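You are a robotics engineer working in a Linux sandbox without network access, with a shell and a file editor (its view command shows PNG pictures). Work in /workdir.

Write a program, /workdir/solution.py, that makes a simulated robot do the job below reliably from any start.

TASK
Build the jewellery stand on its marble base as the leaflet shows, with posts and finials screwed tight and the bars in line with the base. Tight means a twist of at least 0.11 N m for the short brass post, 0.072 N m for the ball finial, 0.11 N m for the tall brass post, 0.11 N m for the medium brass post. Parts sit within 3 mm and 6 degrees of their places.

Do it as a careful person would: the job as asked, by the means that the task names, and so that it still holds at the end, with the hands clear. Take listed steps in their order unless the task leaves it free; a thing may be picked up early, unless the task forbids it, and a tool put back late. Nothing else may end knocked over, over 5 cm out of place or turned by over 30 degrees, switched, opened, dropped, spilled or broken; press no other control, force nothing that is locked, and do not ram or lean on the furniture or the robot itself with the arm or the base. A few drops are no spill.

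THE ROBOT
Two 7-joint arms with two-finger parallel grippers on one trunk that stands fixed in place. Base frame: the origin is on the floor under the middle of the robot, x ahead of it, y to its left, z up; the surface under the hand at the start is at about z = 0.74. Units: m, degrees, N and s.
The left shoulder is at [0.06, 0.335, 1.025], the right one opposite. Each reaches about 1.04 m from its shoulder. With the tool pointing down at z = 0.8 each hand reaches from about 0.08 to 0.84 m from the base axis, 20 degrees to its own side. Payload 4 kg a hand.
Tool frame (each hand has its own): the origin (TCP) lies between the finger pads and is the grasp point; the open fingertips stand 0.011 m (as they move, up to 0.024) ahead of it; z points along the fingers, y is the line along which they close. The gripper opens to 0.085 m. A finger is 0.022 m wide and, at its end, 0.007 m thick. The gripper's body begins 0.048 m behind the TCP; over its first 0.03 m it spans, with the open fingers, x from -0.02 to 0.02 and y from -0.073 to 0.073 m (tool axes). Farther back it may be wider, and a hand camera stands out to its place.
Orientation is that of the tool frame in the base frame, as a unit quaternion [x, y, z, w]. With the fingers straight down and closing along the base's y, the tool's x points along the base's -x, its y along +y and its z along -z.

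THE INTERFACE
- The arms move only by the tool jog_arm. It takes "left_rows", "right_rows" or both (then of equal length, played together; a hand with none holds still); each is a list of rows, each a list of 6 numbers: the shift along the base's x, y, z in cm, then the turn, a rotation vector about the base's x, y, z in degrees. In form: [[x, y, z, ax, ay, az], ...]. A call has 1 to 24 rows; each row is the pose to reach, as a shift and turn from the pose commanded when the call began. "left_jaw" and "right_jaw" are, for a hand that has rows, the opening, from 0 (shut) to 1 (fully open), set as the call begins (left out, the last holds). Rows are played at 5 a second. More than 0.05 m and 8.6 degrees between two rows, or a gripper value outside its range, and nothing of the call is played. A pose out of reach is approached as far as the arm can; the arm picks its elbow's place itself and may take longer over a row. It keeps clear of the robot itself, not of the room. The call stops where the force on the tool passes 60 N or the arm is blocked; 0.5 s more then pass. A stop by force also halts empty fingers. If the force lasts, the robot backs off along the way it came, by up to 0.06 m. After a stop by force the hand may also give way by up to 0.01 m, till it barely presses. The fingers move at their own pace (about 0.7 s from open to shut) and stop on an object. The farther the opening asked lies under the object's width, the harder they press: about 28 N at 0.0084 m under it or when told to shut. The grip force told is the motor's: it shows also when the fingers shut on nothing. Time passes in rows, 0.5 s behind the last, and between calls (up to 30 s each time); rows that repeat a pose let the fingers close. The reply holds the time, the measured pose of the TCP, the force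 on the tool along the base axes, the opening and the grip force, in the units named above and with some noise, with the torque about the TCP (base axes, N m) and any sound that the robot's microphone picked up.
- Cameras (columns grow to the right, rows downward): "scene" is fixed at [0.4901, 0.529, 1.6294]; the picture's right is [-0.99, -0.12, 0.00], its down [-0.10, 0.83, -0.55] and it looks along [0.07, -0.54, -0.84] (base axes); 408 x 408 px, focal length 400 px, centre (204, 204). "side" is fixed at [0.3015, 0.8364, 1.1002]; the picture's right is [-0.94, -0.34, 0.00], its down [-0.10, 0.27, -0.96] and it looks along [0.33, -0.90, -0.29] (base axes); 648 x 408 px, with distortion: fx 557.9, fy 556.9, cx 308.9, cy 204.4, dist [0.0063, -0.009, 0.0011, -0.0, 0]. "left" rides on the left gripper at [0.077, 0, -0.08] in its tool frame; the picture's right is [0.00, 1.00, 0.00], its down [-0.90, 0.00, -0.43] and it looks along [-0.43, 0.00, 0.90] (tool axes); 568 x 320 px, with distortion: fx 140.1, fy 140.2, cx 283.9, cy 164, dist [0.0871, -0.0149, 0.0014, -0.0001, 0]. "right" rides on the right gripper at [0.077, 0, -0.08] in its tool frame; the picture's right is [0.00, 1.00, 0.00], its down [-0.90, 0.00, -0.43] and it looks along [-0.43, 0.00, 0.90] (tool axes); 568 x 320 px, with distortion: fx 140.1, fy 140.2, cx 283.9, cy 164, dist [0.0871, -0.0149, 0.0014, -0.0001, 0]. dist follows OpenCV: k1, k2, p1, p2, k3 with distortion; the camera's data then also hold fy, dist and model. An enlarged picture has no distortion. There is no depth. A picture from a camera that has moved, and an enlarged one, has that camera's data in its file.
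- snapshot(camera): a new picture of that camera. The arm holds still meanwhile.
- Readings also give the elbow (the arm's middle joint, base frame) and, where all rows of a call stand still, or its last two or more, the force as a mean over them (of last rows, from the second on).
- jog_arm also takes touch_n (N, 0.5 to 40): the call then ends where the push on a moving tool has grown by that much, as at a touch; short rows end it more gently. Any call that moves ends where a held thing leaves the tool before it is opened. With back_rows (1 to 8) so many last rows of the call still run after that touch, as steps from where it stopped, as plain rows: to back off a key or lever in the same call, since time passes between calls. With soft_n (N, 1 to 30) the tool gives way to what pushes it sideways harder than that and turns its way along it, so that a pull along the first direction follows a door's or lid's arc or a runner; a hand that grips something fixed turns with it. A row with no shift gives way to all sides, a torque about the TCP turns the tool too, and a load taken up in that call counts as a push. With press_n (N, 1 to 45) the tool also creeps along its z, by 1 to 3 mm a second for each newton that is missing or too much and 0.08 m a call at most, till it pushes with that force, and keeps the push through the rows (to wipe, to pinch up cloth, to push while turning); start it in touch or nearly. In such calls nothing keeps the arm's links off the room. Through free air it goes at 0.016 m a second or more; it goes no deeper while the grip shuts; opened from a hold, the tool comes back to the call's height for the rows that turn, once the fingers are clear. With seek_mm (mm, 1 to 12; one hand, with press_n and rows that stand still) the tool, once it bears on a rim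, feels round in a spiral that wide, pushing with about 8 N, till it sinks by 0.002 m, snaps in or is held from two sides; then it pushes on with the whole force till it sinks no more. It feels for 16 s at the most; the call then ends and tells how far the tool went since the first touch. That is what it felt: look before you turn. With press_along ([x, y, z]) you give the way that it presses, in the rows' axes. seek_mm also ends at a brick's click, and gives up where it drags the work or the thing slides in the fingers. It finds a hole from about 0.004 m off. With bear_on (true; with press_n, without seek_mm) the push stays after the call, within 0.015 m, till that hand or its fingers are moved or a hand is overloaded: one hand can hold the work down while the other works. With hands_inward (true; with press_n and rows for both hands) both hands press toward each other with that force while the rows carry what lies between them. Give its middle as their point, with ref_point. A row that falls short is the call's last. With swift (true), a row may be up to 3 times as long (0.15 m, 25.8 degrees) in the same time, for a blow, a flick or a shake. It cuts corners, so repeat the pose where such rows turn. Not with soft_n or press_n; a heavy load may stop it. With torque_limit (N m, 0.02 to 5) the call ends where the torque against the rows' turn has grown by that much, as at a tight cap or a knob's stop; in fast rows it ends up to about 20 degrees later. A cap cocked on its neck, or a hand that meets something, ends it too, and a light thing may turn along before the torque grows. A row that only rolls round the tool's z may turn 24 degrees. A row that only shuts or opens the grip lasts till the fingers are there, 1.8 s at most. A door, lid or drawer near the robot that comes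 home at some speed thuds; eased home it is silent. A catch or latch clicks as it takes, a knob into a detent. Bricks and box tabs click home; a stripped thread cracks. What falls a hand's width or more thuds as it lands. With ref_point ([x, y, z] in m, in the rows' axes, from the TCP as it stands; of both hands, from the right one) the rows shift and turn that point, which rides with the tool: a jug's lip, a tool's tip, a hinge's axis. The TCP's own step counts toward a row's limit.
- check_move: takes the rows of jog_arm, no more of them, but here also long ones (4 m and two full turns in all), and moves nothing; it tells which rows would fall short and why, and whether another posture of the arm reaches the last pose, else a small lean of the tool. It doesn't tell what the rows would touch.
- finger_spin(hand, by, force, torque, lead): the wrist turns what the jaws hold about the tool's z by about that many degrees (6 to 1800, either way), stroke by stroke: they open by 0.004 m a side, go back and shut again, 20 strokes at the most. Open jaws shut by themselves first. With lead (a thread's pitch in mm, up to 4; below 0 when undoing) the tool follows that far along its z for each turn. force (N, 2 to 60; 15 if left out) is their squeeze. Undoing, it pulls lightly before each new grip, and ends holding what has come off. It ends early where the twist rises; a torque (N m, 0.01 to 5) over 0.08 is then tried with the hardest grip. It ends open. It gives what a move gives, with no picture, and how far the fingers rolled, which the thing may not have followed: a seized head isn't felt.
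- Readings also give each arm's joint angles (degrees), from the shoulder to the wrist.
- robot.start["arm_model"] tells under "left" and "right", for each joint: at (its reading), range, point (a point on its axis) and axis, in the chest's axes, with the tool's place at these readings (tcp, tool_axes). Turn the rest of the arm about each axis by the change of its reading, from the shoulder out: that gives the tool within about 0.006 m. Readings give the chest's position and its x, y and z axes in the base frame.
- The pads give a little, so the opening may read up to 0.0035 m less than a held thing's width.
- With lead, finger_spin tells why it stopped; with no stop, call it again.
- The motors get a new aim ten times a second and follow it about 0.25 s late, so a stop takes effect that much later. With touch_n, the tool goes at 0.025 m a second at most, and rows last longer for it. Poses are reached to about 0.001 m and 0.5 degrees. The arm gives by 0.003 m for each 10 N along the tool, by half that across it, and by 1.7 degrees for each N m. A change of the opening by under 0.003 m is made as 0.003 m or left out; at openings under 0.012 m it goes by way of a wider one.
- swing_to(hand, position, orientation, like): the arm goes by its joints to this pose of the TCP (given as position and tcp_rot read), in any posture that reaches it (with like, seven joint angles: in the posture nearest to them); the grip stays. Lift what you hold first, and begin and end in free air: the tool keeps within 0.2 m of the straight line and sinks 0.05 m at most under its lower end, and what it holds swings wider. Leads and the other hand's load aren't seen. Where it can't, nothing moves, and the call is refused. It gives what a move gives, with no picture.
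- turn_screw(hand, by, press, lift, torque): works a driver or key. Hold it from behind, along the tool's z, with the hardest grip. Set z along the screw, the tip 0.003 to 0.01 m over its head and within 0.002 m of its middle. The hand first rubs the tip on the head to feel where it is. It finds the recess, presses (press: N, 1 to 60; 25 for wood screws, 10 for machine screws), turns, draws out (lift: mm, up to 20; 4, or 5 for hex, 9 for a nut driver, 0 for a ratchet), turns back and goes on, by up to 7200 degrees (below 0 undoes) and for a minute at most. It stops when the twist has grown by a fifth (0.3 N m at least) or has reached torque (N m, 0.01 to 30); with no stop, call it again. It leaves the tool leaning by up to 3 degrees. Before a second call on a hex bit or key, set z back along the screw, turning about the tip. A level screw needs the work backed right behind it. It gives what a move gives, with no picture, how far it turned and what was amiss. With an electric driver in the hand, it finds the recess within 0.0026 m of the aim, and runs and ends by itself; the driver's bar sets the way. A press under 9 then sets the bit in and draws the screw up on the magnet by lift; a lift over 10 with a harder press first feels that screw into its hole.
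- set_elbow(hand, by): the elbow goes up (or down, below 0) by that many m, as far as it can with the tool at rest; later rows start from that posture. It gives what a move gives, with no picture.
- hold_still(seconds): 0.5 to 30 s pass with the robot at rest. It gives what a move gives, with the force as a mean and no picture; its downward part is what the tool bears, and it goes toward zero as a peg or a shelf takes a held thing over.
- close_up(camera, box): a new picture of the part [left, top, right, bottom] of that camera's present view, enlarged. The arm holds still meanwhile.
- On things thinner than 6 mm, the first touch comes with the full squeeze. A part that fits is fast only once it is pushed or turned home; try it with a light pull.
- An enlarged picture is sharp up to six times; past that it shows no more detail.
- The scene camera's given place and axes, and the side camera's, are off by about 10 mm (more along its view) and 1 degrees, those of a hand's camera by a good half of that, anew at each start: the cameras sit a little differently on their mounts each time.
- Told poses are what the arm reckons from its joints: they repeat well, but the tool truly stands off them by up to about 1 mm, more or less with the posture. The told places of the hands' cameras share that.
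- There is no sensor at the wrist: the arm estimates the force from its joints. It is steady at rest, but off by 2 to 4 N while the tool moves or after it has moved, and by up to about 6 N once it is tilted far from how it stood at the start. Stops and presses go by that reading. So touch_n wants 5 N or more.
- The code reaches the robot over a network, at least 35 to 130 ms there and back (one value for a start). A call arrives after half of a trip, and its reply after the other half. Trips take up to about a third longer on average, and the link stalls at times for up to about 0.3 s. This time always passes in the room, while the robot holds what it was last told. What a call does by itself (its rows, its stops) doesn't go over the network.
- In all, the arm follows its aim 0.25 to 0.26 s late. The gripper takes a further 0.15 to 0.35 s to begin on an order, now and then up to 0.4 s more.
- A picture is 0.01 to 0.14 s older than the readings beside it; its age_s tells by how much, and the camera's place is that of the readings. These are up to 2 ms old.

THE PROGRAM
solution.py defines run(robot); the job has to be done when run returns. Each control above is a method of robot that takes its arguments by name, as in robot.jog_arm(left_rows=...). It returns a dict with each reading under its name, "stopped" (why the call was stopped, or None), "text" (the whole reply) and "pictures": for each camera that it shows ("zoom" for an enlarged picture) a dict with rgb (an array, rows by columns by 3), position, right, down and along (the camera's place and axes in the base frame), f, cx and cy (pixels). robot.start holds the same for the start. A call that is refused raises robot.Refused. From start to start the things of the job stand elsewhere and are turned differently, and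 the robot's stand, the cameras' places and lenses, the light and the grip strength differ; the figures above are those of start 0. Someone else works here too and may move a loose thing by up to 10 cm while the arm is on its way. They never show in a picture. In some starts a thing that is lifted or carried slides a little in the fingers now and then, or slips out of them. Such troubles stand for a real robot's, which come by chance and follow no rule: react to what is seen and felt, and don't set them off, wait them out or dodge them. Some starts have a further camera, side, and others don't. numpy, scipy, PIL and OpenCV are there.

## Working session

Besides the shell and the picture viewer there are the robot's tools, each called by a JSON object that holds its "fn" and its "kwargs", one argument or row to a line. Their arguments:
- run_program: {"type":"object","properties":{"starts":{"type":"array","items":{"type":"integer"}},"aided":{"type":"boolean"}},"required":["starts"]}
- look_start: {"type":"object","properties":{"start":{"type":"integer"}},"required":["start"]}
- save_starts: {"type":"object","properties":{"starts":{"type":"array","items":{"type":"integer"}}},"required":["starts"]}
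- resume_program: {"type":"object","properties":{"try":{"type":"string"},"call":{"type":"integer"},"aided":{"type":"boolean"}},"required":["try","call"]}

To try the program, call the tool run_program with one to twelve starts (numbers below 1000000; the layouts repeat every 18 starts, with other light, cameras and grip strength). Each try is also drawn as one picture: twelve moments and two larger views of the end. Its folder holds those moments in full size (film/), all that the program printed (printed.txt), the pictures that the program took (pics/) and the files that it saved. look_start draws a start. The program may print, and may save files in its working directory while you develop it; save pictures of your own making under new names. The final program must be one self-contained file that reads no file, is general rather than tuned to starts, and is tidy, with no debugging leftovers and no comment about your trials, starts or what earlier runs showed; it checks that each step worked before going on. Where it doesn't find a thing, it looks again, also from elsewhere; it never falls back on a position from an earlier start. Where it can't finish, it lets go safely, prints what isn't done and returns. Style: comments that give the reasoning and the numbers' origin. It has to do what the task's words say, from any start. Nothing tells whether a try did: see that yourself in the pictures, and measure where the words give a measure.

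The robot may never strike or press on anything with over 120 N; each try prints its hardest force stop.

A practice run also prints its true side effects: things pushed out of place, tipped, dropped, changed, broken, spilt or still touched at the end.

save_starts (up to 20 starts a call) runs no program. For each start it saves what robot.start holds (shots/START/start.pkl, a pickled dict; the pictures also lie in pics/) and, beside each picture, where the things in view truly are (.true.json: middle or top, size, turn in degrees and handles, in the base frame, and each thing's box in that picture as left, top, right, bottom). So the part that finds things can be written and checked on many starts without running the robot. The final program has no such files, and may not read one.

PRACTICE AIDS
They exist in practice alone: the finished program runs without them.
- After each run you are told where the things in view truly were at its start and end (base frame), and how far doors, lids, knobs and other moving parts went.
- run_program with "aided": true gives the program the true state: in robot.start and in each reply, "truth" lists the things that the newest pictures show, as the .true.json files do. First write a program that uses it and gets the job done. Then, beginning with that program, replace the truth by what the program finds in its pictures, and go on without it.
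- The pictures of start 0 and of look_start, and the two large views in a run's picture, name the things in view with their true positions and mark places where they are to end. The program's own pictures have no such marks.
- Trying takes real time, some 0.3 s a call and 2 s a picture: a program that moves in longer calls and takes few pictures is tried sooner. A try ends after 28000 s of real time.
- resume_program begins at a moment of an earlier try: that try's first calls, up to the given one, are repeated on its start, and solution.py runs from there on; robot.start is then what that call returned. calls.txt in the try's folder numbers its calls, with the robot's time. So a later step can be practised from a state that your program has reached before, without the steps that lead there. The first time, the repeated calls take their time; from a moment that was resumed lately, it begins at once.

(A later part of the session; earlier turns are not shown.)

```bash
cd /workdir && cat src/p3_motion.py
```

```text
# ---------------------------------------------------------------------------------------------
# Moving. A pose is [x, y, z, yaw, tilt, lean]. At yaw 0 a hand's camera is on the robot's side of
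# the fingers; tilt turns about the line along which they close and raises the camera's side.
# Yaw is not wrapped, since the wrist has less than one turn.
# ---------------------------------------------------------------------------------------------

TOUCH = 6  # N; the force reading is off by up to 4 N in motion
ROOMY, TIGHT = 15 * MM, 2 * MM  # the clearance that is wanted, and the least that will do


def frames(poses):
    return (turned("ZYX", poses[..., 3:].reshape(-1, 3)) @ DOWN).reshape(*poses.shape[:-1], 3, 3)


def raised(poses, heights):
    return poses + np.multiply.outer(heights, np.r_[UP, 0, 0, 0])


def between(start, end, step, turn_step=7.7):
    """Evenly spaced poses after the start, up to the end; a row may turn 8.6 degrees."""
    change = end - start
    count = int(np.ceil(max(length(change[:3]) / step, np.abs(change[3:]).sum() / turn_step, 1)))
    return start + change * np.arange(1, count + 1)[:, None] / count


def holding(point, yaws, tilt, held):
    """The poses with these yaws that bring a point of the tool's frame to a point in the room."""
    poses = np.stack(np.broadcast_arrays(*point, yaws, tilt, 0), -1)
    poses[..., :3] -= frames(poses) @ held
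    return poses


def swung(poses, turn, about):
    """The poses, turned by rotation vectors about a point of the tool's frame."""
    axes = frames(poses)
    after = Rotation.from_rotvec(turn).as_matrix() @ axes
    angles = Rotation.from_matrix(after @ DOWN).as_euler("ZYX", degrees=True)
    return poses + np.concatenate([(axes - after) @ about, wrapped(angles - poses[..., 3:])], -1)


def fingertip(width):
    """How far the fingertips stand ahead of the TCP: 11 mm when open, more as their 57 mm links swing in."""
    return np.sqrt(0.05715 ** 2 - (width / 2 - 0.0054) ** 2) - 0.03247


def hand_boxes(width):
    """The corners of boxes round the hand, in the tool's frame: the tips first, and last the four behind its camera's view."""
    half, tip = width / 2 / MM, fingertip(width) / MM
    finger = [(11, half, half + 7, tip - 16, tip), (14, half, half + 16, tip - 38, tip - 16),
              (14, half + 8, half + 24, tip - 38, tip - 28), (14, half + 8, half + 30, tip - 46, tip - 38),
              (20, half + 1, half + 14, -48, tip - 38), (14, half + 8, half + 34, -48, tip - 46),
              (10, half + 20, max(half + 34, 58), -48, max(tip - 56, -47))]
    return np.array([*(block((-x, x), (side * inner, side * outer), z) for x, inner, outer, *z in finger for side in (-1, 1)),
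                     block((-20, 20), (-73, 73), (-90, -48)), block((-43, 43), (-43, 43), (-360, -90)),
                     block((-60, -37), (-18, 18), (-130, -93)), block((40, 108), (-20, 20), (-130, -75)),
                     block((0, 90), (-47, 47), (-175, -148))])


def box_gap(points, boxes):
    """How far points lie from the nearest of the boxes, each given by points that span it."""
    low, high, points = boxes.min(1), boxes.max(1), points[..., None, :]
    return length(np.maximum(np.maximum(low - points, points - high), 0)).min(-1)


class Room:
    """What a hand has to keep clear of: a level floor, and as much of the things as rises above it."""

    def __init__(self, things, floor=TRAY_FLOOR):
        points = np.vstack([np.empty((0, 3)), *(thing.placed(thing.shape.cloud) for thing in things)])
        self.floor, self.points = floor, points[points[:, 2] > floor + MM]
        self.slabs = [thing for thing in things if thing.shape in (MARBLE, LEAFLET) and thing.top > floor + MM]

    def clearance(self, poses, width, load=None):
        """For each pose, the least gap round the hand and its load, up to ROOMY. Tips may come down to the floor."""
        boxes = hand_boxes(width)
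        corners = np.vstack([*boxes, *([load.placed(load.shape.cloud)] if load else [])])
        gaps = []
        for pose in poses:
            axes = frames(pose)
            local = (self.points - pose[:3]) @ axes
            local = local[((local > corners.min(0) - ROOMY) & (local < corners.max(0) + ROOMY)).all(1)]
            outer = corners @ axes.T + pose[:3]
            apart = [box_gap(local, boxes), outer[16:, 2] - self.floor, *(slab.gap(outer) for slab in self.slabs)]
            if load:
                apart.append(box_gap((local - load.foot) @ load.turn, load.shape.cloud[None]))
            gaps.append(np.concatenate(apart).min(initial=ROOMY))
        return np.array(gaps)


class Hand:
    """An arm with its gripper and camera. load is what it holds, as a thing in the tool's frame."""

    def __init__(self, robot, side):
        self.robot, self.side, self.sign = robot, side, 1 if side == "left" else -1
        self.shoulder = np.array([0.06, 0.335 * self.sign, 1.025])
        self.parking = np.array([0.38, 0.48 * self.sign, 1.02, 180, 0, 0])
        self.camera, self.lens, self.load = Camera(), robot.start["pictures"][side], None
        self.read(robot.start)
        self.mount_place = (self.lens["position"] - self.pose[:3]) @ self.axes
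        self.mount_axes = self.axes.T @ np.array([self.lens[way] for way in ("right", "down", "along")]).T

    def read(self, reply):
        """Takes in the readings of a reply; returns why its call was stopped, if it was."""
        place = np.array(reply[self.side + "_position"])
        self.axes = Rotation.from_quat(reply[self.side + "_tcp_rot"]).as_matrix()
        self.width = reply[self.side + "_grip_width"]
        yaw, tilt, lean = Rotation.from_matrix(self.axes @ DOWN).as_euler("ZYX", degrees=True)
        by_wrist = azimuth(place - self.shoulder) + 180 - self.sign * reply[self.side + "_joint angles"][6]
        self.pose = np.r_[place, by_wrist + wrapped(yaw - by_wrist), tilt, lean]
        self.aim = place, self.axes  # the commanded pose, from which rows count
        return reply["stopped"]

    def carried(self):
        """The load as a thing in the room."""
        return Thing(self.load.name, self.load.shape, self.load.colour,
                     self.pose[:3] + self.axes @ self.load.foot, self.axes @ self.load.turn)

    def take(self, thing):
        """Makes a thing of the room the load."""
        self.load = Thing(thing.name, thing.shape, thing.colour,
                          (thing.foot - self.pose[:3]) @ self.axes, self.axes.T @ thing.turn)

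    def grips(self, shape):
        """Whether the fingers stand at this shape's width; the pads give by up to 3.5 mm."""
        return -4 * MM < self.width - shape.width < 2.5 * MM

    def reach(self, poses):
        """By how much poses lie within the arm's reach, in m, counting a degree as a mm.

        The wrist is 0.31 m behind the TCP; upper arm and forearm are 0.421 and 0.314 m and stretch to 0.722.
        The wrist bends by 117 and twists by 175 degrees, of which an elbow swung outward takes up to 25.
        """
        across, along = frames(poses)[..., 1], frames(poses)[..., 2]
        arm = poses[..., :3] - 0.3095 * along - self.shoulder
        stretch, heading = length(arm), np.radians(azimuth(arm))
        slope = np.arcsin(arm[..., 2] / stretch) - np.arccos(np.clip((stretch ** 2 - 0.0783) / (0.6286 * stretch), -1, 1))
        forearm = np.stack([np.cos(slope) * np.cos(heading), np.cos(slope) * np.sin(heading), np.sin(slope)], -1)
        hinge = np.cross(forearm, along)
        bend = np.degrees(np.arccos((forearm * along).sum(-1)))
        twist = np.degrees(np.arctan2((np.cross(hinge, across) * along).sum(-1), -(hinge * across).sum(-1)))
        rough = poses[..., 3] - azimuth(poses[..., :3] - self.shoulder) - 180
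        angles = [112 - bend, bend - 25, 150 - np.abs(rough + wrapped(twist - rough))]  # a straight wrist would flip
        return np.min([0.718 - stretch, stretch - 0.28, np.min(angles, 0) * MM], 0)

    def eased(self, poses):
        """Poses beyond the arm's stretch are leaned outward about the pads, by up to 12 degrees, to come within it."""
        arm = poses[..., :3] - 0.3095 * frames(poses)[..., 2] - self.shoulder
        angle = np.clip((length(arm) - 0.716) / 0.28, 0, 0.21)
        return swung(poses, unit(np.cross(arm, UP)) * angle[..., None], 0.018 * UP)

    def rows(self, poses):
        turns_to = Rotation.from_matrix(frames(poses) @ self.aim[1].T).as_rotvec(degrees=True)
        return np.c_[(poses[:, :3] - self.aim[0]) * 100, turns_to].tolist()

    def jog(self, rows, **options):
        place = self.aim[0] + np.array(rows[-1][:3]) / 100
        axes = Rotation.from_rotvec(rows[-1][3:], degrees=True).as_matrix() @ self.aim[1]
        stopped = self.read(self.robot.jog_arm(**{self.side + "_rows": rows}, **options))
        # The arm misses each pose by up to 1 mm and 0.5 degrees, which must not be carried into the next move.
        shift, turn = place - self.pose[:3], Rotation.from_matrix(axes @ self.axes.T).as_rotvec()
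        if not stopped and length(shift) < 1.5 * MM and length(turn) < np.radians(1):
            self.aim = self.pose[:3] + 0.7 * shift, Rotation.from_rotvec(0.7 * turn).as_matrix() @ self.axes
        if self.load and self.width < self.load.shape.width - 6 * MM:
            name, self.load = self.load.name, None
            raise Trouble(f"the {name} slipped out of the fingers")
        return stopped

    def move(self, pose, step=0.04, **options):
        """Goes straight toward a pose; returns why it was stopped, if it was."""
        for _ in range(0, len(between(self.pose, self.eased(pose), step)), 21):  # so that a call turns by under 180 degrees
            stopped = self.jog(self.rows(between(self.pose, self.eased(pose), step)[:21]), **options)
            if stopped:
                return stopped
        return None

    def is_at(self, pose, within):
        """Whether the hand is this near to a pose, counting a degree as 2 mm."""
        off = self.pose - self.eased(pose)
        return max(length(off[:3]), np.abs(off[3:]).max() * 2 * MM) < within

    def go(self, pose, step=0.04, **options):
        """Goes straight to a pose. A stop gets further tries, since the force reading can mimic a touch."""
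        for _ in range(3):
            stopped = self.move(pose, step, **options)
            if self.is_at(pose, 1.5 * MM if stopped else 3 * MM):
                return
        raise Trouble(f"the {self.side} hand fell short: {stopped or 'out of reach'}")

    def open_to(self, width):
        self.jog([[0] * 6], **{self.side + "_jaw": float(min(width / 0.085, 1))})

    def roll(self, degrees, sink=0):
        """Turns the tool about its own axis, to a greater yaw, by the 24 degrees a row that a pure roll may."""
        self.jog(np.linspace(0, np.r_[-100 * sink * UP, -degrees * self.axes[:, 2]], int(abs(degrees) // 24) + 2)[1:].tolist())

    def routes(self, goal):
        """Ways to a pose, shortest first: straight, or up, back to a lane, across, and down again."""
        def way(end):
            return [end, np.r_[end[:2], level, end[3:]], np.r_[min(end[0], lane), end[1], level, end[3:]]]

        found = [[self.pose, goal]]
        for rise, lane in product((0, 0.02, 0.045, 0.075, 0.11, 0.15, 0.2), (np.inf, 0.6, 0.52, 0.44)):
            level = max(self.pose[2], goal[2]) + rise
            found.append(way(self.pose) + way(goal)[::-1])
        return [self.eased(route) for route in
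                sorted(map(np.array, found), key=lambda route: length(np.diff(route[:, :3], axis=0)).sum())]

    def travel(self, goal, room):
        """Goes through free air to a pose, by the shortest way that has room, or else the roomiest."""
        ends = np.array([self.pose, self.eased(goal)])
        at_ends, best = room.clearance(ends, self.width, self.load), (-np.inf, None)
        for route in self.routes(goal):
            poses = np.vstack([between(start, end, ROOMY) for start, end in zip(route, route[1:])])
            if self.reach(poses).min() < min(self.reach(ends).min(), 0) - 3 * MM:
                continue
            gaps = room.clearance(poses, self.width, self.load)
            # Where an end is cramped, the way has to open out from there.
            wanted = (at_ends + 0.15 * length(poses[:, None, :3] - ends[:, :3])).min(1).clip(max=ROOMY) - MM
            if gaps.min() > min(TIGHT, at_ends.min() - MM) and (gaps - wanted).min() > best[0]:
                best = (gaps - wanted).min(), route
            if best[0] >= 0:
                break
        if best[1] is None:
            raise Trouble(f"there is no clear way for the {self.side} hand")
        for pose in best[1][1:]:
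            if not self.is_at(pose, 1.5 * MM):
                self.go(pose)

    def in_camera(self, local):
        """The tangents, rightward and downward, at which the camera sees points of the tool's frame."""
        seen = (local - self.mount_place) @ self.mount_axes
        return seen[..., :2] / np.maximum(seen[..., 2:], MM)

    def view(self, points, zoom=6, past_load=True):
        """A view that holds these points, enlarged by this much at the most."""
        slopes = self.in_camera((np.atleast_2d(points) - self.pose[:3]) @ self.axes).clip(-1.3, 1.3)
        radii = length(slopes)[:, None] ** 2
        bulge = 1 + self.lens["dist"][0] * radii + self.lens["dist"][1] * radii ** 2
        pixels = slopes * bulge * self.lens["f"] + [self.lens["cx"], self.lens["cy"]]
        size = np.array(self.lens["rgb"].shape[1::-1])
        half = size / 2 * np.clip((np.ptp(pixels, axis=0) / size).max() + 0.05, 1 / zoom, 0.9)
        middle = np.clip((pixels.min(0) + pixels.max(0)) / 2, half, size - half)
        reply = self.robot.close_up(camera=self.side, box=np.r_[middle - half, middle + half].round(2).tolist())
        blinds = [*(hand_boxes(self.width)[:-4] @ self.axes.T + self.pose[:3])]
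        return View(self.camera, reply["pictures"]["zoom"], blinds + (self.carried().hulls() if past_load and self.load else []))

    def lookouts(self, thing, near, room):
        """Two poses near this one from which the camera sees a thing past the fingers, from well apart."""
        steps = np.array(list(product((0, 25, 50, 75), (0, -35, 35, -60, 60), (0, 25, 50)))) * MM
        poses = self.eased(np.vstack([near + np.c_[steps @ turned("z", near[3] + turn).T, 0 * steps + [turn, 0, 0]]
                                      for turn in (0, -30, 30, -75, 75)]))
        sights = thing.middle - poses[:, :3] - frames(poses) @ self.mount_place
        local = np.einsum("pi,pij->pj", sights, frames(poses))
        along = np.linspace(0.3, 1, 20)[:, None]
        rays = self.mount_place + along[..., None] * local
        beside = box_gap(rays, hand_boxes(self.width)[:-4])
        if self.load:
            beside = np.minimum(beside, self.load.gap(rays))
        usable = (beside / along).min(0) > min(thing.shape.high[0] + 3 * MM, 12 * MM)
        usable &= (np.abs(self.in_camera(rays[-1])[:, 1]) < 0.8) & (self.reach(poses) > 0)
        usable[usable] = room.clearance(poses[usable], self.width, self.load) > 6 * MM
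        if usable.sum() < 2:
            raise Trouble(f"the {self.side} hand has no clear view of the {thing.name}")
        sights, poses = unit(sights[usable]), poses[usable]
        # Thirty degrees between the views fix the depth well, and 15 from the vertical part a post from
        # its collar; each such degree is worth 15 mm of way.
        slant = np.degrees(np.arccos(-sights[:, 2])).clip(max=15)
        worth = (np.degrees(np.arccos((sights @ sights.T).clip(max=1))).clip(max=30) + slant + slant[:, None]) * 15 * MM
        for start, end, weight in ((near, poses[:, None], 1), (poses[:, None], poses, 1), (poses, near, 2)):
            worth = worth - weight * length((end - start) * [1, 1, 1, 2 * MM, 0, 0])
        return poses[list(np.unravel_index(worth.argmax(), worth.shape))]
```

```bash
cd /workdir && cat src/p4_job.py
```

```text
# ---------------------------------------------------------------------------------------------
# Gripping
# ---------------------------------------------------------------------------------------------

PLAY = 10 * MM  # the fingers open by this much more than a part's width
FIRST_TURN = 45  # degrees by which a thread is started before the part is let go


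def upright_tilt(axis):
    """The hand's tilt that stands a held part's axis, given in the tool's frame, upright."""
    return np.degrees(np.arctan2(axis[0], -axis[2]))


def hovering(pose, thing, width):
    """The pose, raised till the fingertips are well above the thing."""
    return raised(pose, max(thing.top + 0.017 - (hand_boxes(width)[0] @ frames(pose)[2]).min() - pose[2], 0.02))


class Grip:
    """A way to hold a part: the hand's tilt, and its shift along a bar.

    For a part that lies: the hand's yaw against the part's axis (flip), its roll round that axis,
    and whether the part is then to be stood up or only laid elsewhere.
    """

    def __init__(self, part, tilt=0, shift=0, flip=0, roll=0, stand=True):
        def drop(tilt):
            """How far the pad's lowest corner, 11 mm from its middle line, is below the point of contact."""
            return self.bite * np.cos(np.radians(tilt)) + 11 * MM * abs(np.sin(np.radians(tilt)))

        self.part, self.tilt, self.shift, self.flip, self.roll, shape = part, tilt, shift, flip, roll, part.shape
        self.bite, self.last_tilt, self.slack = shape.bite, tilt, 0
        if not part.upright:
            lowest = drop(tilt) + (shape.width / 2 + 12 * MM) * abs(np.sin(np.radians(roll)))
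            self.bite -= max(lowest + 1.5 * MM - shape.width / 2, 0) / np.cos(np.radians(tilt))
            needed = upright_tilt(part.turn[:, 2] @ turned("ZY", [self.yaws(part)[0], tilt]) @ DOWN)
            # A squat part rights itself from a few degrees, which spares the hand as much of its tilt.
            spared = np.sign(needed) * np.clip(abs(needed) - 40, 0, min(10, 20 * shape.width / shape.height))
            self.slack = spared if stand else needed - tilt
            self.last_tilt = needed - self.slack
        self.height = max(shape.waist, shape.tips + drop(self.last_tilt))
        self.contact = UP * (fingertip(shape.width) - self.bite) + shift * turned("y", -tilt)[:, 0]

    def yaws(self, thing):
        """The yaws with which the part can be held when it is like this thing: a bar across its width, a round thing any way."""
        if not thing.upright:
            return azimuth(thing.turn[:, 2]) + self.flip + np.array([-360, 0, 360])
        return wrapped(thing.yaw, 180) + np.arange(-90, 451, 180) if thing.shape is BAR else np.arange(-90, 451, 15)

    def picking(self, yaws):
        point = self.part.placed(UP * self.height)
        return swung(holding(point, yaws, self.tilt, self.contact), self.part.turn[:, 2] * np.radians(self.roll), self.contact)

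    def placing(self, seat, yaws):
        return holding(seat.placed(UP * self.height), yaws, self.last_tilt, self.contact)


def grips_for(part, seat):
    """The grips to consider, best first, each with what it costs in clearance: 0.2 mm for a degree or a mm of shift."""
    if part.upright:
        shifts_along = np.array([0, -10, 10, -20, 20] if part.shape is BAR else [0]) * MM
        grips = [Grip(part, tilt, shift) for tilt, shift in product(range(-30, 31, 6), shifts_along)]
    elif seat.upright:
        grips = [Grip(part, tilt, flip=flip) for tilt, flip in product(range(-42, 63, 4), (0, 180))]
        return [(0, grip) for grip in grips if grip.bite > 3.5 * MM and abs(grip.last_tilt) < 85]
    else:
        grips = [Grip(part, tilt, flip=flip, roll=roll, stand=False)
                 for tilt, flip, roll in product(range(-24, 25, 8), (0, 180), range(-12, 13, 6))]
    return sorted(((0.2 * ((abs(grip.tilt) + abs(grip.roll)) * MM + abs(grip.shift)), grip) for grip in grips if grip.bite > 3 * MM),
                  key=lambda pair: pair[0])


def room_for(hand, poses, room, width, exact=0.026):
    """For each pose, the clearance on the way down to it; below zero where the arm cannot keep its attitude over the last stretch."""
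    gaps = np.full(len(poses), -1.0)
    within = np.minimum(hand.reach(poses), hand.reach(raised(poses, exact))) > 4 * MM
    if within.any():
        gaps[within] = np.min([room.clearance(hand.eased(raised(poses[within], lift)), width) for lift in (0, 0.02, 0.045)], 0)
    return gaps


# ---------------------------------------------------------------------------------------------
# The job
# ---------------------------------------------------------------------------------------------

ATTEMPTS = 6  # at each step


class Job:
    def __init__(self, robot):
        self.robot, self.hands = robot, [Hand(robot, side) for side in ("left", "right")]
        self.collars, self.bars, self.finials = (
            [Thing(name, shape, colour) for _ in STUDS]
            for name, shape, colour in (("collar", COLLAR, "brass"), ("bar", BAR, "walnut"), ("finial", FINIAL, "brass")))
        self.posts = [Thing(f"{size} post", shape, "brass") for size, shape in POSTS.items()]
        self.cones = [Thing(f"{colour} cone", CONE, colour) for colour in ("pink", "teal", "cream")]  # as the leaflet shows
        self.pot, self.lid = Thing("pot", POT, "pink"), Thing("lid", LID, "pink")
        self.parts = [*self.collars, *self.posts, *self.bars, *self.finials, *self.cones, self.pot, self.lid]
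        self.studs, self.pegs = ([Thing(name, shape, "brass") for _ in STUDS] for name, shape in (("stud", STUD), ("peg", PEG)))
        self.ring, self.marble = Thing("ring", RING, "brass"), Thing("marble", MARBLE, "white")
        self.fixtures, self.mounted, self.calibrated = [], [], False
        self.held = self.origin = None  # the part in a hand, and the pose in which that hand took it
        self.due = None  # the part that is being mounted, and its seat

    def things(self, *but):
        """What is known to stand in the room."""
        known = [self.marble, *self.fixtures, *self.studs, *self.pegs, self.ring, *self.parts]
        return [thing for thing in known if thing.foot is not None and thing not in (self.held, *but)]

    def travel(self, hand, goal):
        """Takes a hand to a pose, once the other one has made way."""
        room = Room(self.things())
        for other in self.hands:
            if other is not hand and not other.is_at(other.parking, 0.01):
                other.travel(other.parking, room)
        hand.travel(goal, room)

    # --- Looking

    def overview(self, again):
        """Views of the table from above the tallest post, in two rows; looking again, from other places too."""
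        rows = [(0.63, 12, 0.72), (0.5, 20, 0.62)] + [(0.42, 0, 0.46)] * again  # the hand's x and tilt, and the x looked at
        views = []
        for hand in self.hands:
            sides = np.array([0.45, 0.27, 0.09]) + 0.05 * again * np.array([2, 1, -1])
            for index, (x, tilt, aim) in enumerate(rows):
                for y in hand.sign * sides[::-1 if index % 2 else 1]:
                    self.travel(hand, np.array([x, y, 1.0, 180, tilt, 0]))
                    views.append(hand.view([aim, y, TABLE], 1.8))
        return views

    def calibrate(self, hand, overview):
        """Finds how the hand's camera sits, from the overview and from close views of the marble with the wrist at all of its turns."""
        aim = self.marble.foot + 0.05 * unit((hand.shoulder - self.marble.foot) * [1, 1, 0])
        views = []
        for twist, height, tilt in zip(range(45, 316, 45), (20, 18, 24, 20, 24, 18, 22), (-15, 0, 0, 20, 0, 0, 0)):
            sight = np.array([-0.3, 0, 1]) * height / 100  # a line of sight that passes the fingers
            self.travel(hand, holding(aim, azimuth(aim - hand.shoulder) + twist, tilt, hand.mount_place + sight))
            views.append(hand.view(aim, 3))
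        if not calibrate(hand.camera, views + [view for view in overview if view.camera is hand.camera], self.marble):
            raise Trouble(f"the {hand.side} camera's views of the marble do not agree")
        return views

    def move_marble(self, found):
        """Takes the marble's new place, and moves what it bears along with it."""
        turn = found.turn @ self.marble.turn.T
        for part in self.mounted:
            part.foot, part.turn = found.foot + turn @ (part.foot - self.marble.foot), turn @ part.turn
        self.marble.foot, self.marble.turn = found.foot, found.turn
        for pin, place in zip([*self.studs, *self.pegs, self.ring], [*STUDS, *PEGS, RING_PLACE]):
            pin.foot = found.placed(place)

    def place_marble(self, views):
        """Finds the marble. Its outline is good to 8 mm and 3 degrees; the close views that calibrate show its pins."""
        found = find_marble(views)
        if not found:
            raise Trouble("the marble base is not to be seen")
        if not self.calibrated or length(found.foot - self.marble.foot) > 8 * MM or abs(found.yaw - self.marble.yaw) > 3:
            self.move_marble(found)
        if not self.calibrated:
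            close = [view for hand in self.hands[::-1] for view in self.calibrate(hand, views)]
            found = find_marble(views) or found
            pins = Thing("pins", PINS, "brass", found.foot, found.turn)
            fit(pins, close, shifts([4 * MM, 0, 0], [0, 4 * MM, 0]) + turns(0.03 * UP), reaches=(7, 4, 2, 1))
            self.move_marble(pins)
            self.calibrated = True

    def place_parts(self, views, again):
        """Finds the loose parts. Of like parts, each is taken to be the one nearest to where it last was."""
        lost = [part for part in self.parts if part not in self.mounted]
        built = [*self.studs, *self.pegs, self.ring, *self.mounted]
        # What shows at the seat of the part that is due is judged last, as a part standing on that seat.
        seats = [self.due[1]] if self.due and not again else []
        found = find_parts(views, lost, built + seats, [self.marble, *self.fixtures])
        # The kit lies in order: brass from left to right, and the bars from near to far.
        found.sort(key=lambda thing: thing.foot[0] if thing.shape is BAR else -thing.foot[1])
        pairs = [(part, thing) for part, thing in product(lost, found) if (part.shape, part.colour) == (thing.shape, thing.colour)]
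        for part, thing in sorted(pairs, key=lambda pair: 1 if pair[0].foot is None else length(pair[0].foot - pair[1].foot)):
            if part in lost and thing in found:
                part.foot, part.turn = thing.foot, thing.turn
                lost.remove(part)
                found.remove(thing)
        if self.due and self.due[0] in lost:
            part, seat = self.due
            confirmed, shown = fit(seat.copy(), views, shifts(*2 * MM * np.eye(3)), built)
            if confirmed.sum() > 0.4 * shown.sum():
                part.foot, part.turn = seat.foot, seat.turn
                lost.remove(part)
        if lost:
            raise Trouble("not to be seen: " + ", ".join(part.name for part in lost))

    def survey(self):
        """Finds everything anew; what is missed is looked for again from other places."""
        views = []
        for again in (False, True):
            views += self.overview(again)
            try:
                self.place_marble(views)
                self.fixtures = find_fixtures(views, self.marble)
                return self.place_parts(views, again)
            except Trouble:
                if again:
                    raise

    def look_at(self, hand, thing, near, *but):
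        """Refines a thing's place from two close views near a pose, where the arm has the error that it will work with."""
        views = []
        for pose in hand.lookouts(thing, near, Room(self.things())):
            self.travel(hand, pose)
            views.append(hand.view(thing.placed(thing.shape.cloud)))
        freedom = shifts([4 * MM, 0, 0], [0, 4 * MM, 0], 0.7 * MM * UP)
        if thing.shape is BAR or not thing.upright:
            freedom += turns(0.2 * UP)
        seen = thing.copy()
        confirmed, shown = fit(seen, views, freedom, self.things(thing, self.marble, *but))
        if (confirmed < 0.4 * shown).any() or confirmed.sum() < 30:
            raise Trouble(f"the {thing.name} is not where it was expected")
        # Heights are seen to 2 mm only, so the known one is kept unless it is clearly wrong.
        rise = seen.foot[2] - thing.foot[2]
        thing.foot, thing.turn = seen.foot - UP * rise * (abs(rise) < 3 * MM), seen.turn

    def look_at_load(self, hand):
        """Where the load seems to be in the tool's frame. Flat pads let it slide and pivot only in their plane."""
        seen = hand.carried()
        view = hand.view(seen.placed(seen.shape.cloud), past_load=False)
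        x, y, z = hand.axes.T
        confirmed, shown = fit(seen, [view], shifts(2 * MM * x, 0.5 * MM * y, 2 * MM * z) + turns(0.05 * y), self.things(self.marble))
        return (seen.foot - hand.pose[:3]) @ hand.axes, hand.axes.T @ seen.turn

    # --- Handling

    def plan(self, part, seat):
        """The hand, the grip, and the yaws at the part and at its seat that leave the most room."""
        rooms = [Room(self.things(part), floor) for floor in np.minimum([part.bottom, seat.bottom], MARBLE_TOP)]
        width, best = part.shape.width + PLAY, (-np.inf,)
        for (cost, grip), hand in product(grips_for(part, seat), self.hands):
            cost += 2 * MM * (hand.sign * (part.foot - self.marble.foot)[1] < 0)  # the hand from the other side
            if best[0] >= ROOMY - cost:
                continue
            here, there = grip.yaws(part), grip.yaws(seat)
            picking = room_for(hand, grip.picking(here), rooms[0], width)
            placing = room_for(hand, grip.placing(seat, there), rooms[1], width) if picking.max() > TIGHT else 0 * there
            if part.shape.thread and seat.bottom > MARBLE_TOP:  # it has to be turned there, too
                placing = np.min([np.roll(placing, shift) for shift in range(FIRST_TURN // 15 + 1)], 0)
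            gaps = np.minimum(picking[:, None], placing)
            turning = np.abs(here[:, None] - there) + np.abs(here[:, None] - hand.pose[3]) / 2
            worth = np.where(gaps > TIGHT, gaps + 0.1 * (picking[:, None] + placing - 2 * ROOMY) - cost - turning * 0.005 * MM, -np.inf)
            pick, place = np.unravel_index(worth.argmax(), worth.shape)
            best = max(best, (worth.max(), hand, grip, here[pick], there[place]), key=lambda plan: plan[0])
        return best[1:]

    def fetch(self, part, seat):
        """Picks a part up so that it can be set down at the seat; returns the hand, the grip and the yaw for that."""
        width = part.shape.width + PLAY
        for _ in range(3):
            plan, before = self.plan(part, seat), part.copy()
            if not plan:
                raise Trouble(f"no hand can take the {part.name} to its place")
< truncated lines 259-311 >
...t)
        if not part.upright and not any(self.plan(part, spot) for spot in spots[:2]):
            for spot, heading in product(spots, (0, 180, 45, -45, 135, -135, 90, -90)):
                laid = spot.copy()
                laid.turn = turned("ZY", [heading, part.shape.lying[0]])
                laid.foot = spot.foot - laid.turn @ part.shape.middle
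                laid.foot[2] += TABLE - laid.bottom
                if self.plan(laid, spot) and self.plan(part, laid):
                    self.shift(part, laid)
                    break
        spot = next((spot for spot in spots if self.plan(part, spot)), None)
        if not spot:
            raise Trouble(f"no hand can take the {part.name} from where it is")
        self.shift(part, spot)

    def thread_holds(self, hand, yaw):
        """Starts the load's thread and tries it with a light pull; the marble would lift at 14 N."""
        hand.jog(hand.rows(self.lower(hand, hand.carried(), yaw - np.linspace(0, FIRST_TURN, 7)[1:])))
        level = hand.pose[2]
        hand.move(raised(hand.pose, 3.5 * MM), touch_n=TOUCH)
        return hand.pose[2] - level < 1.7 * MM

    def insert(self, hand, onto, rise, yaw):
        """Lowers the load onto a pin or into a ring, by sight and then by feel. Returns whether it belongs there."""
        part, caught = self.held, self.held.shape.thread * MM
        for attempt in range(4):
            seat = self.seat(part, onto, rise)
            entry = max(thing.top for thing in self.things(self.marble) if length((thing.foot - seat.foot)[:2]) < 0.01) - seat.foot[2]
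            self.look_at(hand, onto, raised(self.lower(hand, seat, yaw), entry + 0.015), *self.posts)
            seat = self.seat(part, onto, rise)
            self.travel(hand, raised(self.lower(hand, seat, yaw), entry + 0.015))
            self.look_at_load(hand)
            hand.go(raised(self.lower(hand, seat, yaw), entry + 5 * MM), touch_n=TOUCH)
            for _ in range(2):
                stopped = hand.move(raised(self.lower(hand, seat, yaw), caught - 3.5 * MM), touch_n=TOUCH)
                short = hand.carried().foot[2] - seat.foot[2] - caught
                if short < 1.5 * MM or not stopped:
                    break
            # A part that is halfway down its pin is on it; a thread is known by its hold alone.
            if attempt and short > (-2.5 * MM if caught else entry / 2):
                hand.jog([[0] * 6] * 3, press_n=10, seek_mm=5, press_along=[0, 0, -1])
                short = hand.carried().foot[2] - seat.foot[2] - caught
            if short > -2.5 * MM and self.thread_holds(hand, yaw) if caught else short < entry / 2:
                return True
            hand.go(raised(hand.pose, entry + 0.015 - caught - short), 0.02)
            if short < -2.5 * MM:
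                return False
        raise Trouble(f"the {part.name} does not go onto the {onto.name}")

    def seat(self, part, onto, rise):
        """The part as it is to sit on another thing."""
        return Thing(part.name, part.shape, part.colour, onto.foot + UP * rise, self.marble.turn)

    def sits(self, part, seat, within):
        """Whether the part, as last seen, is this near to its seat, or to where its thread starts."""
        off = part.foot - seat.foot
        return part.upright and length(off[:2]) < within and -within < off[2] < within + part.shape.thread * MM

    def mount(self, part, onto, rise=0):
        """Brings a part to its seat. Returns False, with the part back where it was, if its thread does not take there."""
        self.due = part, self.seat(part, onto, rise)
        if self.sits(*self.due, 4 * MM):
            hand = self.hands[int(part.foot[1] < 0)]
            near = hovering(holding(part.foot, 180, 0, 0 * UP), part, hand.width)
        else:
            if not part.upright or not self.plan(*self.due):
                self.set_aside(part)
            hand, _, yaw = self.fetch(*self.due)
            if not self.insert(hand, onto, rise, yaw):
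                self.set_down(hand, self.origin, part)
                return False
            self.let_go(hand, self.seat(part, onto, rise + part.shape.thread * MM))
            near = hand.pose
        self.look_at(hand, part, near)
        if not self.sits(part, self.seat(part, onto, rise), 2.5 * MM):
            raise Trouble(f"the {part.name} does not sit on the {onto.name}")
        self.mounted.append(part)
        self.due = None
        return True

    # --- Screwing

    def stroke_for(self, part, seat):
        """The hand that can turn a part down to its seat by the longest strokes, and the yaws between which it can."""
        room, yaws, found = Room(self.things(part), MARBLE_TOP), np.arange(-90, 451, 5), []
        for hand in self.hands:
            # A ball can be turned with the hand leaning by 3 degrees, which adds 15 mm of reach; a post cannot.
            poses = Grip(seat).picking(yaws)
            gain = 15 * MM * (part.shape is FINIAL)
            free = (hand.reach(raised(poses, part.shape.thread * MM)) > 3 * MM - gain) & (hand.reach(hand.eased(poses)) > 0)
            for lift in (0, 0.02, 0.045):
                free[free] = room.clearance(hand.eased(raised(poses, lift))[free], part.shape.width + PLAY) > 6 * MM
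            for arc in ndimage.find_objects(ndimage.label(free)[0]):
                ends = yaws[arc][[-1, 0]]
                found.append((ends[0] - ends[1] + 30 * (not hand.is_at(hand.parking, 0.01)), hand, *ends))
        if not found or max(found, key=lambda arc: arc[0])[0] < 90:
            raise Trouble(f"no hand has room to turn the {part.name}")
        return max(found, key=lambda arc: arc[0])[1:]

    def straddle(self, hand, part, yaw):
        """Sets the open fingers round a mounted part, on its axis."""
        width, grip = part.shape.width + PLAY, Grip(part)
        hand.open_to(width)
        self.look_at(hand, part, hovering(grip.picking(yaw), part, width))
        pose = grip.picking(yaw)
        self.travel(hand, hovering(pose, part, width))
        hand.go(raised(pose, 4 * MM), touch_n=TOUCH)
        hand.go(pose)
        return pose

    def is_tight(self, hand, torques, **options):
        """Twists what the fingers straddle; true once it resists with one of these torques."""
        start = hand.pose.copy()
        for torque in torques:
            stopped = hand.read(self.robot.finger_spin(hand=hand.side, by=40, lead=1.0, torque=torque, **options))
            hand.go(start)
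            if stopped and "torque asked" in stopped:
                return True
        return False

    def screw(self, part, seat, torques, **options):
        """Turns a part down its thread in strokes, as far as it is still above its seat, and proves it tight."""
        hand, first, last = self.stroke_for(part, seat)
        pose = self.straddle(hand, part, first)
        degrees = 360 * part.shape.thread
        for _ in range(4):
            strokes = int(np.ceil(degrees / (first - last)))
            for _ in range(strokes):
                hand.open_to(0)
                if not hand.grips(part.shape):
                    raise Trouble(f"the fingers did not meet the {part.name}")
                sink = min(degrees / strokes / 360 * MM, max(pose[2] - Grip(seat).picking(first)[2], 0))
                hand.roll(-degrees / strokes, sink)
                hand.open_to(part.shape.width + PLAY)
                hand.roll(max(first - hand.pose[3] - 8, 1))
                pose = raised(pose, -sink)
                hand.go(pose)
            if self.is_tight(hand, torques, **options):
                part.foot = np.r_[part.foot[:2], seat.foot[2]]
                return hand.go(hovering(pose, part, hand.width), 0.02)
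            degrees = 270
        raise Trouble(f"the {part.name} does not come tight")

    def skew(self, bar):
        return wrapped(bar.yaw - self.marble.yaw, 180)

    def square(self, bar, lead):
        """Pinches a bar beside its finial, so that the pads turn it in line with the marble, or ahead of that by a lead."""
        width, room, found = 0.07, Room(self.things(bar), MARBLE_TOP), []
        aim = Thing(bar.name, BAR, bar.colour, bar.foot, turned("z", self.marble.yaw + lead))
        for hand, side, tilt in product(self.hands, (-1, 1), (0, -8, 8, -16, 16)):
            grip = Grip(aim, tilt, side * 26 * MM)
            poses = grip.picking(grip.yaws(aim))
            found += [(gap - 3 * MM * hand.is_at(hand.parking, 0.01) - 0.2 * MM * abs(tilt), hand, pose)
                      for gap, pose in zip(room_for(hand, poses, room, width), poses) if gap > TIGHT]
        if not found:
            raise Trouble("no hand has room to turn the bar")
        _, hand, pose = max(found, key=lambda way: way[0])
        hand.open_to(width)
        self.travel(hand, raised(pose, 0.06))
        hand.go(pose, touch_n=TOUCH)
        hand.open_to(BAR.width - 2 * MM)
        hand.open_to(BAR.width + PLAY)
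        bar.turn = aim.turn
        hand.go(raised(pose, 0.06), 0.02)

    # --- The leaflet's steps

    def fit_post(self, post, collar):
        if post not in self.mounted and not self.mount(post, collar, COLLAR.height):
            raise Trouble(f"the thread of the {post.name} does not take")
        # 0.11 N m is asked for; on the smooth shaft the pads slip at about 0.15.
        self.screw(post, self.seat(post, collar, COLLAR.height), (0.135, 0.118))

    def fit_bar(self, bar, post):
        self.mount(bar, post, post.shape.height - BAR.high[2] - MM)

    def fit_finial(self, index):
        bar, post = self.bars[index], self.posts[index]
        end = Thing("post's end", SPIGOT_END, "brass", post.foot + UP * (post.shape.height - SPIGOT_END.height))
        # A finial whose thread does not take on this post is put back, and the next one is tried.
        for other in range(index, len(self.finials)):
            self.finials[index], self.finials[other] = self.finials[other], self.finials[index]
            if self.finials[index] in self.mounted or self.mount(self.finials[index], end):
                break
        else:
            raise Trouble(f"no finial's thread takes on the {post.name}")
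        finial = self.finials[index]
        # 0.072 N m is asked for; on the ball the pads slip at about 0.2.
        self.screw(finial, self.seat(finial, end, 0), (0.15, 0.1), force=60)
        lead = 0
        for _ in range(5):
            hand = next(hand for hand in self.hands if not hand.is_at(hand.parking, 0.01))
            self.look_at_bar(hand, bar)
            if abs(self.skew(bar)) < 3:
                return
            self.square(bar, lead)
            hand, first, _ = self.stroke_for(finial, finial)
            pose = self.straddle(hand, finial, first)
            if not self.is_tight(hand, (0.15, 0.15, 0.1), force=60):
                raise Trouble(f"the finial on the {post.name} does not come tight")
            hand.go(hovering(pose, finial, hand.width), 0.02)
        raise Trouble(f"the bar on the {post.name} does not stay in line")

    def look_at_bar(self, hand, bar):
        """Finds how far a mounted bar has been turned on its post."""
        views = []
        for pose in hand.lookouts(bar, hand.pose, Room(self.things())):
            self.travel(hand, pose)
            views.append(hand.view(bar.placed(lathe((55, 0), (55, 20)))))
        fits = []
        for yaw in range(-80, 90, 16):
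            seen = Thing(bar.name, BAR, bar.colour, bar.foot, turned("z", self.marble.yaw + yaw))
            confirmed, shown = fit(seen, views, shifts([MM, 0, 0], [0, MM, 0], MM * UP) + turns(0.2 * UP), self.things(bar, self.marble))
            fits.append((confirmed.sum() / max(shown.sum(), 1), seen.turn))
        share, bar.turn = max(fits, key=lambda each: each[0])
        if share < 0.4:
            raise Trouble("the bar is not to be seen on its post")

    def stand_up(self):
        """Parts that lie are stood up first, while no post is in the way of a slanting hand."""
        for part in self.parts:
            if not part.upright:
                self.set_aside(part)

    def steps(self):
        sides = ("left", "middle", "right")
        yield "standing up the parts that lie", self.stand_up
        for side, collar, stud in zip(sides, self.collars, self.studs):
            yield f"the {side} collar", partial(self.mount, collar, stud)
        # A lower post goes first, so that the hand's camera can sweep over it.
        for post, collar in sorted(zip(self.posts, self.collars), key=lambda pair: pair[0].shape.height):
            yield f"the {post.name}, tight", partial(self.fit_post, post, collar)
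        for side, bar, post in zip(sides, self.bars, self.posts):
            yield f"the {side} bar", partial(self.fit_bar, bar, post)
        for index in np.argsort([post.shape.height for post in self.posts]):
            yield f"the {sides[index]} finial, tight and with its bar in line", partial(self.fit_finial, index)
        for cone, peg in zip(self.cones, self.pegs):
            yield f"the {cone.name}", partial(self.mount, cone, peg)
        yield "the pot", partial(self.mount, self.pot, self.ring)
        yield "the lid", partial(self.mount, self.lid, self.pot, POT.height - 6 * MM)

    def free_hands(self):
        """After a trouble: puts a load back where it was taken, opens the fingers and lifts them."""
        for hand in self.hands:
            if hand.load:
                level = hand.pose[2]
                hand.move(raised(hand.pose, 0.025), touch_n=10)
                if hand.pose[2] > level + 5 * MM:
                    self.set_down(hand, self.origin, self.held)
                else:  # a thread has taken it
                    self.let_go(hand, hand.carried())
            elif not hand.is_at(hand.parking, 0.01):
                if hand.width < 0.08:
                    hand.open_to(hand.width + PLAY)
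                hand.move(raised(hand.pose, 0.04), 0.02)
        self.held = None

    def do(self, step):
        """Does a step; after a trouble it frees the hands, finds everything anew and tries again."""
        for attempt in range(ATTEMPTS):
            try:
                if attempt:
                    self.free_hands()
                    self.survey()
                return step()
            except Trouble as trouble:
                if attempt == ATTEMPTS - 1:
                    raise
                print(f"{trouble}; looking again")

    def park(self):
        for hand in self.hands:
            self.travel(hand, hand.parking)


def run(robot):
    job = Job(robot)
    steps = [("finding the parts", None), *job.steps()]
    try:
        job.survey()
        steps.pop(0)
        while steps:
            job.do(steps[0][1])
            steps.pop(0)
        job.park()
        print("The stand is built.")
    except (Trouble, robot.Refused) as trouble:
        print(f"Stopped: {trouble}. Not done: {'; '.join(name for name, _ in steps)}.")
        job.free_hands()
        job.park()
```

```bash
cd /workdir && sed -n 250,315p src/p4_job.py; cat dev/wrap.py; cat dev/mk.py; cat dev/ed.py
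```

```text
        return best[1:]

    def fetch(self, part, seat):
        """Picks a part up so that it can be set down at the seat; returns the hand, the grip and the yaw for that."""
        width = part.shape.width + PLAY
        for _ in range(3):
            plan, before = self.plan(part, seat), part.copy()
            if not plan:
                raise Trouble(f"no hand can take the {part.name} to its place")
            hand, grip, yaw, last_yaw = plan
            hand.open_to(width)
            self.look_at(hand, part, hovering(grip.picking(yaw), part, width))
            if length(part.foot - before.foot) < 6 * MM:
                break
        pose = grip.picking(min(grip.yaws(part), key=lambda each: abs(each - yaw)))
        self.travel(hand, hovering(pose, part, width))
        hand.go(raised(pose, 4 * MM), touch_n=TOUCH)
        hand.go(pose)
        hand.open_to(0)
        if not hand.grips(part.shape):
            raise Trouble(f"the fingers did not meet the {part.name}")
        self.held, self.origin = part, pose
        hand.take(part)
        # The fingers have drawn the part to their middle.
        hand.load.foot = hand.load.foot - [0, hand.load.placed(UP * grip.height)[1], 0]
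        hand.first_seen = self.look_at_load(hand)
        hand.go(raised(pose, 0.03), 0.015)
        return hand, grip, last_yaw

    def lower(self, hand, seat, yaw, slack=0):
        """The pose that has the load at a seat."""
        return holding(seat.foot, yaw, upright_tilt(hand.load.turn[:, 2]) - slack, hand.load.foot)

    def let_go(self, hand, place):
        """Leaves the load at a place, and lifts the fingers clear of it."""
        part, self.held, hand.load = self.held, None, None
        part.foot, part.turn = place.foot, place.turn
        hand.open_to(part.shape.width + PLAY)
        hand.go(hovering(hand.pose, part, hand.width), 0.02)

    def set_down(self, hand, pose, place):
        """Lowers the load onto a level place, which this pose brings it to."""
        self.travel(hand, raised(pose, 0.03))
        for _ in range(2):
            if hand.pose[2] > pose[2] + 2 * MM:
                hand.move(raised(pose, -3 * MM), touch_n=TOUCH)
        self.let_go(hand, place)

    def free_spots(self, part):
        """A few places on the table before the marble, where both hands reach, the freest first."""
        points = grid(self.marble.foot * [1, 1, 0] + [-0.14, 0, TABLE], (0.02, 0.15), 0.02).reshape(-1, 3)
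        free = np.min([thing.gap(points + 5 * MM * UP) for thing in self.things(part)], 0).clip(max=0.08)
        order = np.argsort(0.1 * length(points - part.foot) - free)
        return [Thing(part.name, part.shape, part.colour, points[index], self.marble.turn) for index in order if free[index] > 0.04][::6]

    def shift(self, part, spot):
        hand, grip, yaw = self.fetch(part, spot)
        self.set_down(hand, self.lower(hand, spot, yaw, grip.slack), spot)

    def set_aside(self, part):
        """Stands a part on a free spot, from where it can be gripped anew. One that lies awkwardly is first laid there."""
        spots = self.free_spots(part)
        if not part.upright and not any(self.plan(part, spot) for spot in spots[:2]):
            for spot, heading in product(spots, (0, 180, 45, -45, 135, -135, 90, -90)):
                laid = spot.copy()
                laid.turn = turned("ZY", [heading, part.shape.lying[0]])


# ================= development wrapper =================
import pickle, time, traceback, os
np.set_printoptions(precision=4, suppress=True, linewidth=220)
DEV = dict(calls=[], fits=[], n=0, t=0, truth={}, zoom=0, job=None)
LOG = open('log.txt', 'w'); _print = print
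def say(*a): _print(f"[{DEV['n']:4d} {DEV['t']:6.1f}]", *a, flush=True, file=LOG)
def print(*a): say('PRINT', *a); _print(f"[{DEV['t']:.0f}]", ' '.join(map(str, a))[:150])
class Spy:
    def __init__(s, robot): s.robot, s.start, s.Refused = robot, robot.start, robot.Refused
    def __getattr__(s, name):
        def call(**k):
            try: r = getattr(s.robot, name)(**k)
            except s.Refused as e: say('REFUSED', name, k, e); raise
            DEV['n'] += 1; DEV['t'] = r.get('t', DEV['t'])
            if name == 'close_up':
                DEV['zoom'] += 1; r['pictures']['zoom']['index'] = DEV['zoom']; DEV['truth'] = r.get('truth') or []
            else:
                extra = [l for l in r['text'].split('\n') if not l.startswith(('left_', 'right_', 'chest', 't:', 'left joints', 'right joints'))]
                extra = ' | '.join(l for l in extra if l.strip())
                extra = extra.split('; the commanded')[0].replace('the force on the tool changed by as much as was asked', 'TOUCH')
                if extra and ('touch' not in extra or 'sound' in extra or DEV.get('loud')): say('   ', extra[:160], *[(r[h + '_position'], r[h + '_force']) for h in ('left', 'right') if h + '_rows' in k])
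            DEV['calls'].append((name, k, {a: b for a, b in r.items() if a not in ('pictures', 'text')}, DEV['job'] and [h.load and pack(h.load) for h in DEV['job'].hands]))
            return r
        return call
_vinit = View.__init__
def vinit(s, camera, picture, blinds=()):
    _vinit(s, camera, picture, blinds); s.meta = {a: b for a, b in picture.items() if a != 'rgb'}; s.truth = DEV['truth']; s.rgb0 = picture['rgb']
    DEV.setdefault('views', {})[picture['index']] = s
View.__init__ = vinit
def pack(t): return (t.name, next((k for k, v in {**globals(), **POSTS, **TRAYS}.items() if v is t.shape), None), t.colour, t.foot, t.turn)
def true_of(thing, truth):
    key = {'collar': 'collar', 'bar': 'bar', 'finial': 'finial'}.get(thing.name, thing.name.split()[0] if 'post' in thing.name else thing.name.split()[-1])
    c = [t for t in truth if key in t['name'] and (key != 'pot' or 'lid' not in t['name'])]
    return min(c, key=lambda t: length(t['centre'] - thing.middle)) if c else None
def err(thing, truth):
    t = true_of(thing, truth)
    return '' if not t else f"err {((thing.middle - t['centre']) * 1000).round(1)}" + (f" tilt {t['tilt']}" if t['tilt'] else '') + (f" yaw {t['yaw']}" if thing.shape is BAR else '')
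_fit = fit
def fit(thing, views, freedom, others=(), reaches=(5, 3, 1.5, 1)):
    before = thing.copy(); r = _fit(thing, views, freedom, others, reaches)
    who = traceback.extract_stack(limit=2)[0].name
    if who in ('look_at', 'look_at_load', 'look_at_bar', 'place_marble'):
        DEV['fits'].append(dict(who=who, n=DEV['n'], before=pack(before), after=pack(thing), views=[v.meta['index'] for v in views], freedom=freedom, others=[pack(o) for o in others], r=r))
        if who != 'look_at_bar':
            say(f"  {who[5:]} {thing.name} z{views[-1].meta['index']}", (r[0] / np.maximum(r[1], 1)).round(2), r[1], 'moved', ((thing.middle - before.middle) * 1000).round(1), err(thing, views[-1].truth))
    return r
def traced(cls, name, after):
    f = getattr(cls, name)
    def g(s, *a, **k):
        r = f(s, *a, **k); after(s, r, *a); return r
    setattr(cls, name, g)
traced(Job, 'fetch', lambda s, r, part, seat: say('FETCHED', part.name, r[0].side, 'tilt', r[1].tilt, 'shift', r[1].shift, 'yaw', round(r[0].pose[3]), r[2], 'w', r[0].width))
traced(Job, 'insert', lambda s, r, hand, onto, rise, yaw: say('INSERTED', r, ((hand.carried().foot - onto.foot - UP * rise) * 1000).round(1)))
traced(Job, 'thread_holds', lambda s, r, *a: say('  holds', r))
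traced(Job, 'is_tight', lambda s, r, *a: say('  tight', r))
traced(Job, 'stroke_for', lambda s, r, *a: say('  stroke', r[0].side, r[1:]))
traced(Job, 'look_at_bar', lambda s, r, hand, bar: say('  skew', round(s.skew(bar), 1), err(bar, DEV['truth'])))
def surveyed(s, r):
    T = [t for v in list(DEV['views'].values())[-30:] for t in v.truth][::-1]
    say('SURVEY', s.marble.foot[:2], round(s.marble.yaw, 1), [(t.name, t.foot[:2].round(3).tolist(), round(t.yaw)) for t in s.fixtures])
    say('  ', '; '.join(f"{p.name}{'' if p.upright else ' LYING'} {err(p, T)}" for p in s.parts if p not in s.mounted and (not p.upright or T and true_of(p, T) and length(p.middle - true_of(p, T)['centre']) > .003)))
traced(Job, 'survey', surveyed)
def state(job):
    return dict(things=[(t.foot, t.turn) for t in (job.marble, *job.studs, *job.pegs, job.ring, *job.parts)], fixtures=[pack(t) for t in job.fixtures],
                mounted=[job.parts.index(p) for p in job.mounted], finials=[job.parts.index(p) for p in job.finials],
                cams=[(h.camera.offset, h.camera.white) for h in job.hands], lens=[{**h.lens, 'rgb': None} for h in job.hands], mounts=[(h.mount_place, h.mount_axes) for h in job.hands], step=DEV.get('step', 0), n=DEV['n'])
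_do = Job.do
def do(s, step):
    DEV['step'] = DEV.get('step', 0) + 1; DEV['job'] = s
    if DEV['step'] < DEV.get('skip', 0): return
    if DEV['step'] > DEV.get('until', 99): raise Trouble('enough')
    s.robot.hold_still(seconds=0.5); DEV.setdefault('states', {})[DEV['step']] = state(s)
    say('STEP', DEV['step'], list(s.steps())[DEV['step'] - 1][0]); return _do(s, step)
Job.do = do
_run = run
def run(robot):
    spy = Spy(robot); t0 = time.process_time()
    if 'RESUME' in globals():
        S = pickle.loads(__import__('base64').b64decode(RESUME)); DEV['skip'] = S['step']
        spy.start = {**robot.start, 'pictures': {side: {**l, 'rgb': np.zeros((320, 568, 3), np.uint8)} for side, l in zip(('left', 'right'), S['lens'])}}
        _survey = Job.survey
        def restore(job):
            Job.survey = _survey; job.calibrated = True
            for t, (foot, turn) in zip((job.marble, *job.studs, *job.pegs, job.ring, *job.parts), S['things']): t.foot, t.turn = foot, turn
            job.fixtures = [Thing(n, {**globals(), **TRAYS}[k], c, f, R) for n, k, c, f, R in S['fixtures']]
            job.mounted += [job.parts[i] for i in S['mounted']]; job.finials[:] = [job.parts[i] for i in S['finials']]
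            for h, (o, w), m in zip(job.hands, S['cams'], S['mounts']): h.camera.offset, h.camera.white = o, w; h.mount_place, h.mount_axes = m
        Job.survey = restore
    try: _run(spy)
    except Exception: print(traceback.format_exc()[-150:]); say(traceback.format_exc())
    finally:
        views = {i: dict(meta=v.meta, blinds=v.blinds, offset=v.camera.offset, white=v.camera.white, truth=v.truth, png=cv2.imencode('.png', v.rgb0)[1]) for i, v in DEV.get('views', {}).items()}
        pickle.dump(dict(calls=DEV['calls'], fits=DEV['fits'], views=views, states=DEV.get('states')), open('log.pkl', 'wb'))
        say('cpu', round(time.process_time() - t0))
# mk.py [until=N] [resume=RUN:STEP] [plain]
import sys,glob,pickle,base64
a=dict(x.split('=') if '=' in x else (x,1) for x in sys.argv[1:])
s='\n\n'.join(open(f).read().strip('\n')+'\n' for f in sorted(glob.glob('src/p*.py')))
if 'plain' not in a:
    s+=open('dev/wrap.py').read()
    if 'until' in a: s+=f"DEV['until']={a['until']}\n"
    if 'extra' in a: s+=open(a['extra']).read()
    if 'resume' in a:
        run,step=a['resume'].split(':'); S=pickle.load(open(f'runs/{run}/log.pkl','rb'))['states'][int(step)]
        s+=f"RESUME={base64.b64encode(pickle.dumps(S))!r}\n"; print('resume at call',S['n'])
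open('solution.py','w').write(s); compile(s,'solution.py','exec')
def sub(f,a,b):
    f=f if '/' in f else {'h':'src/p0_head.py','t':'src/p1_things.py','v':'src/p2_vision.py','m':'src/p3_motion.py','j':'src/p4_job.py'}[f]
    s=open(f).read(); assert s.count(a)==1,(f,a,s.count(a)); open(f,'w').write(s.replace(a,b))
def cut(f,a,b,new):
    f=f if '/' in f else {'h':'src/p0_head.py','t':'src/p1_things.py','v':'src/p2_vision.py','m':'src/p3_motion.py','j':'src/p4_job.py'}[f]
    s=open(f).read(); assert s.count(a)==1,(f,a,s.count(a)); i=s.index(a); k=s.index(b,i+1) if b else len(s); open(f,'w').write(s[:i]+new+s[k:])
```

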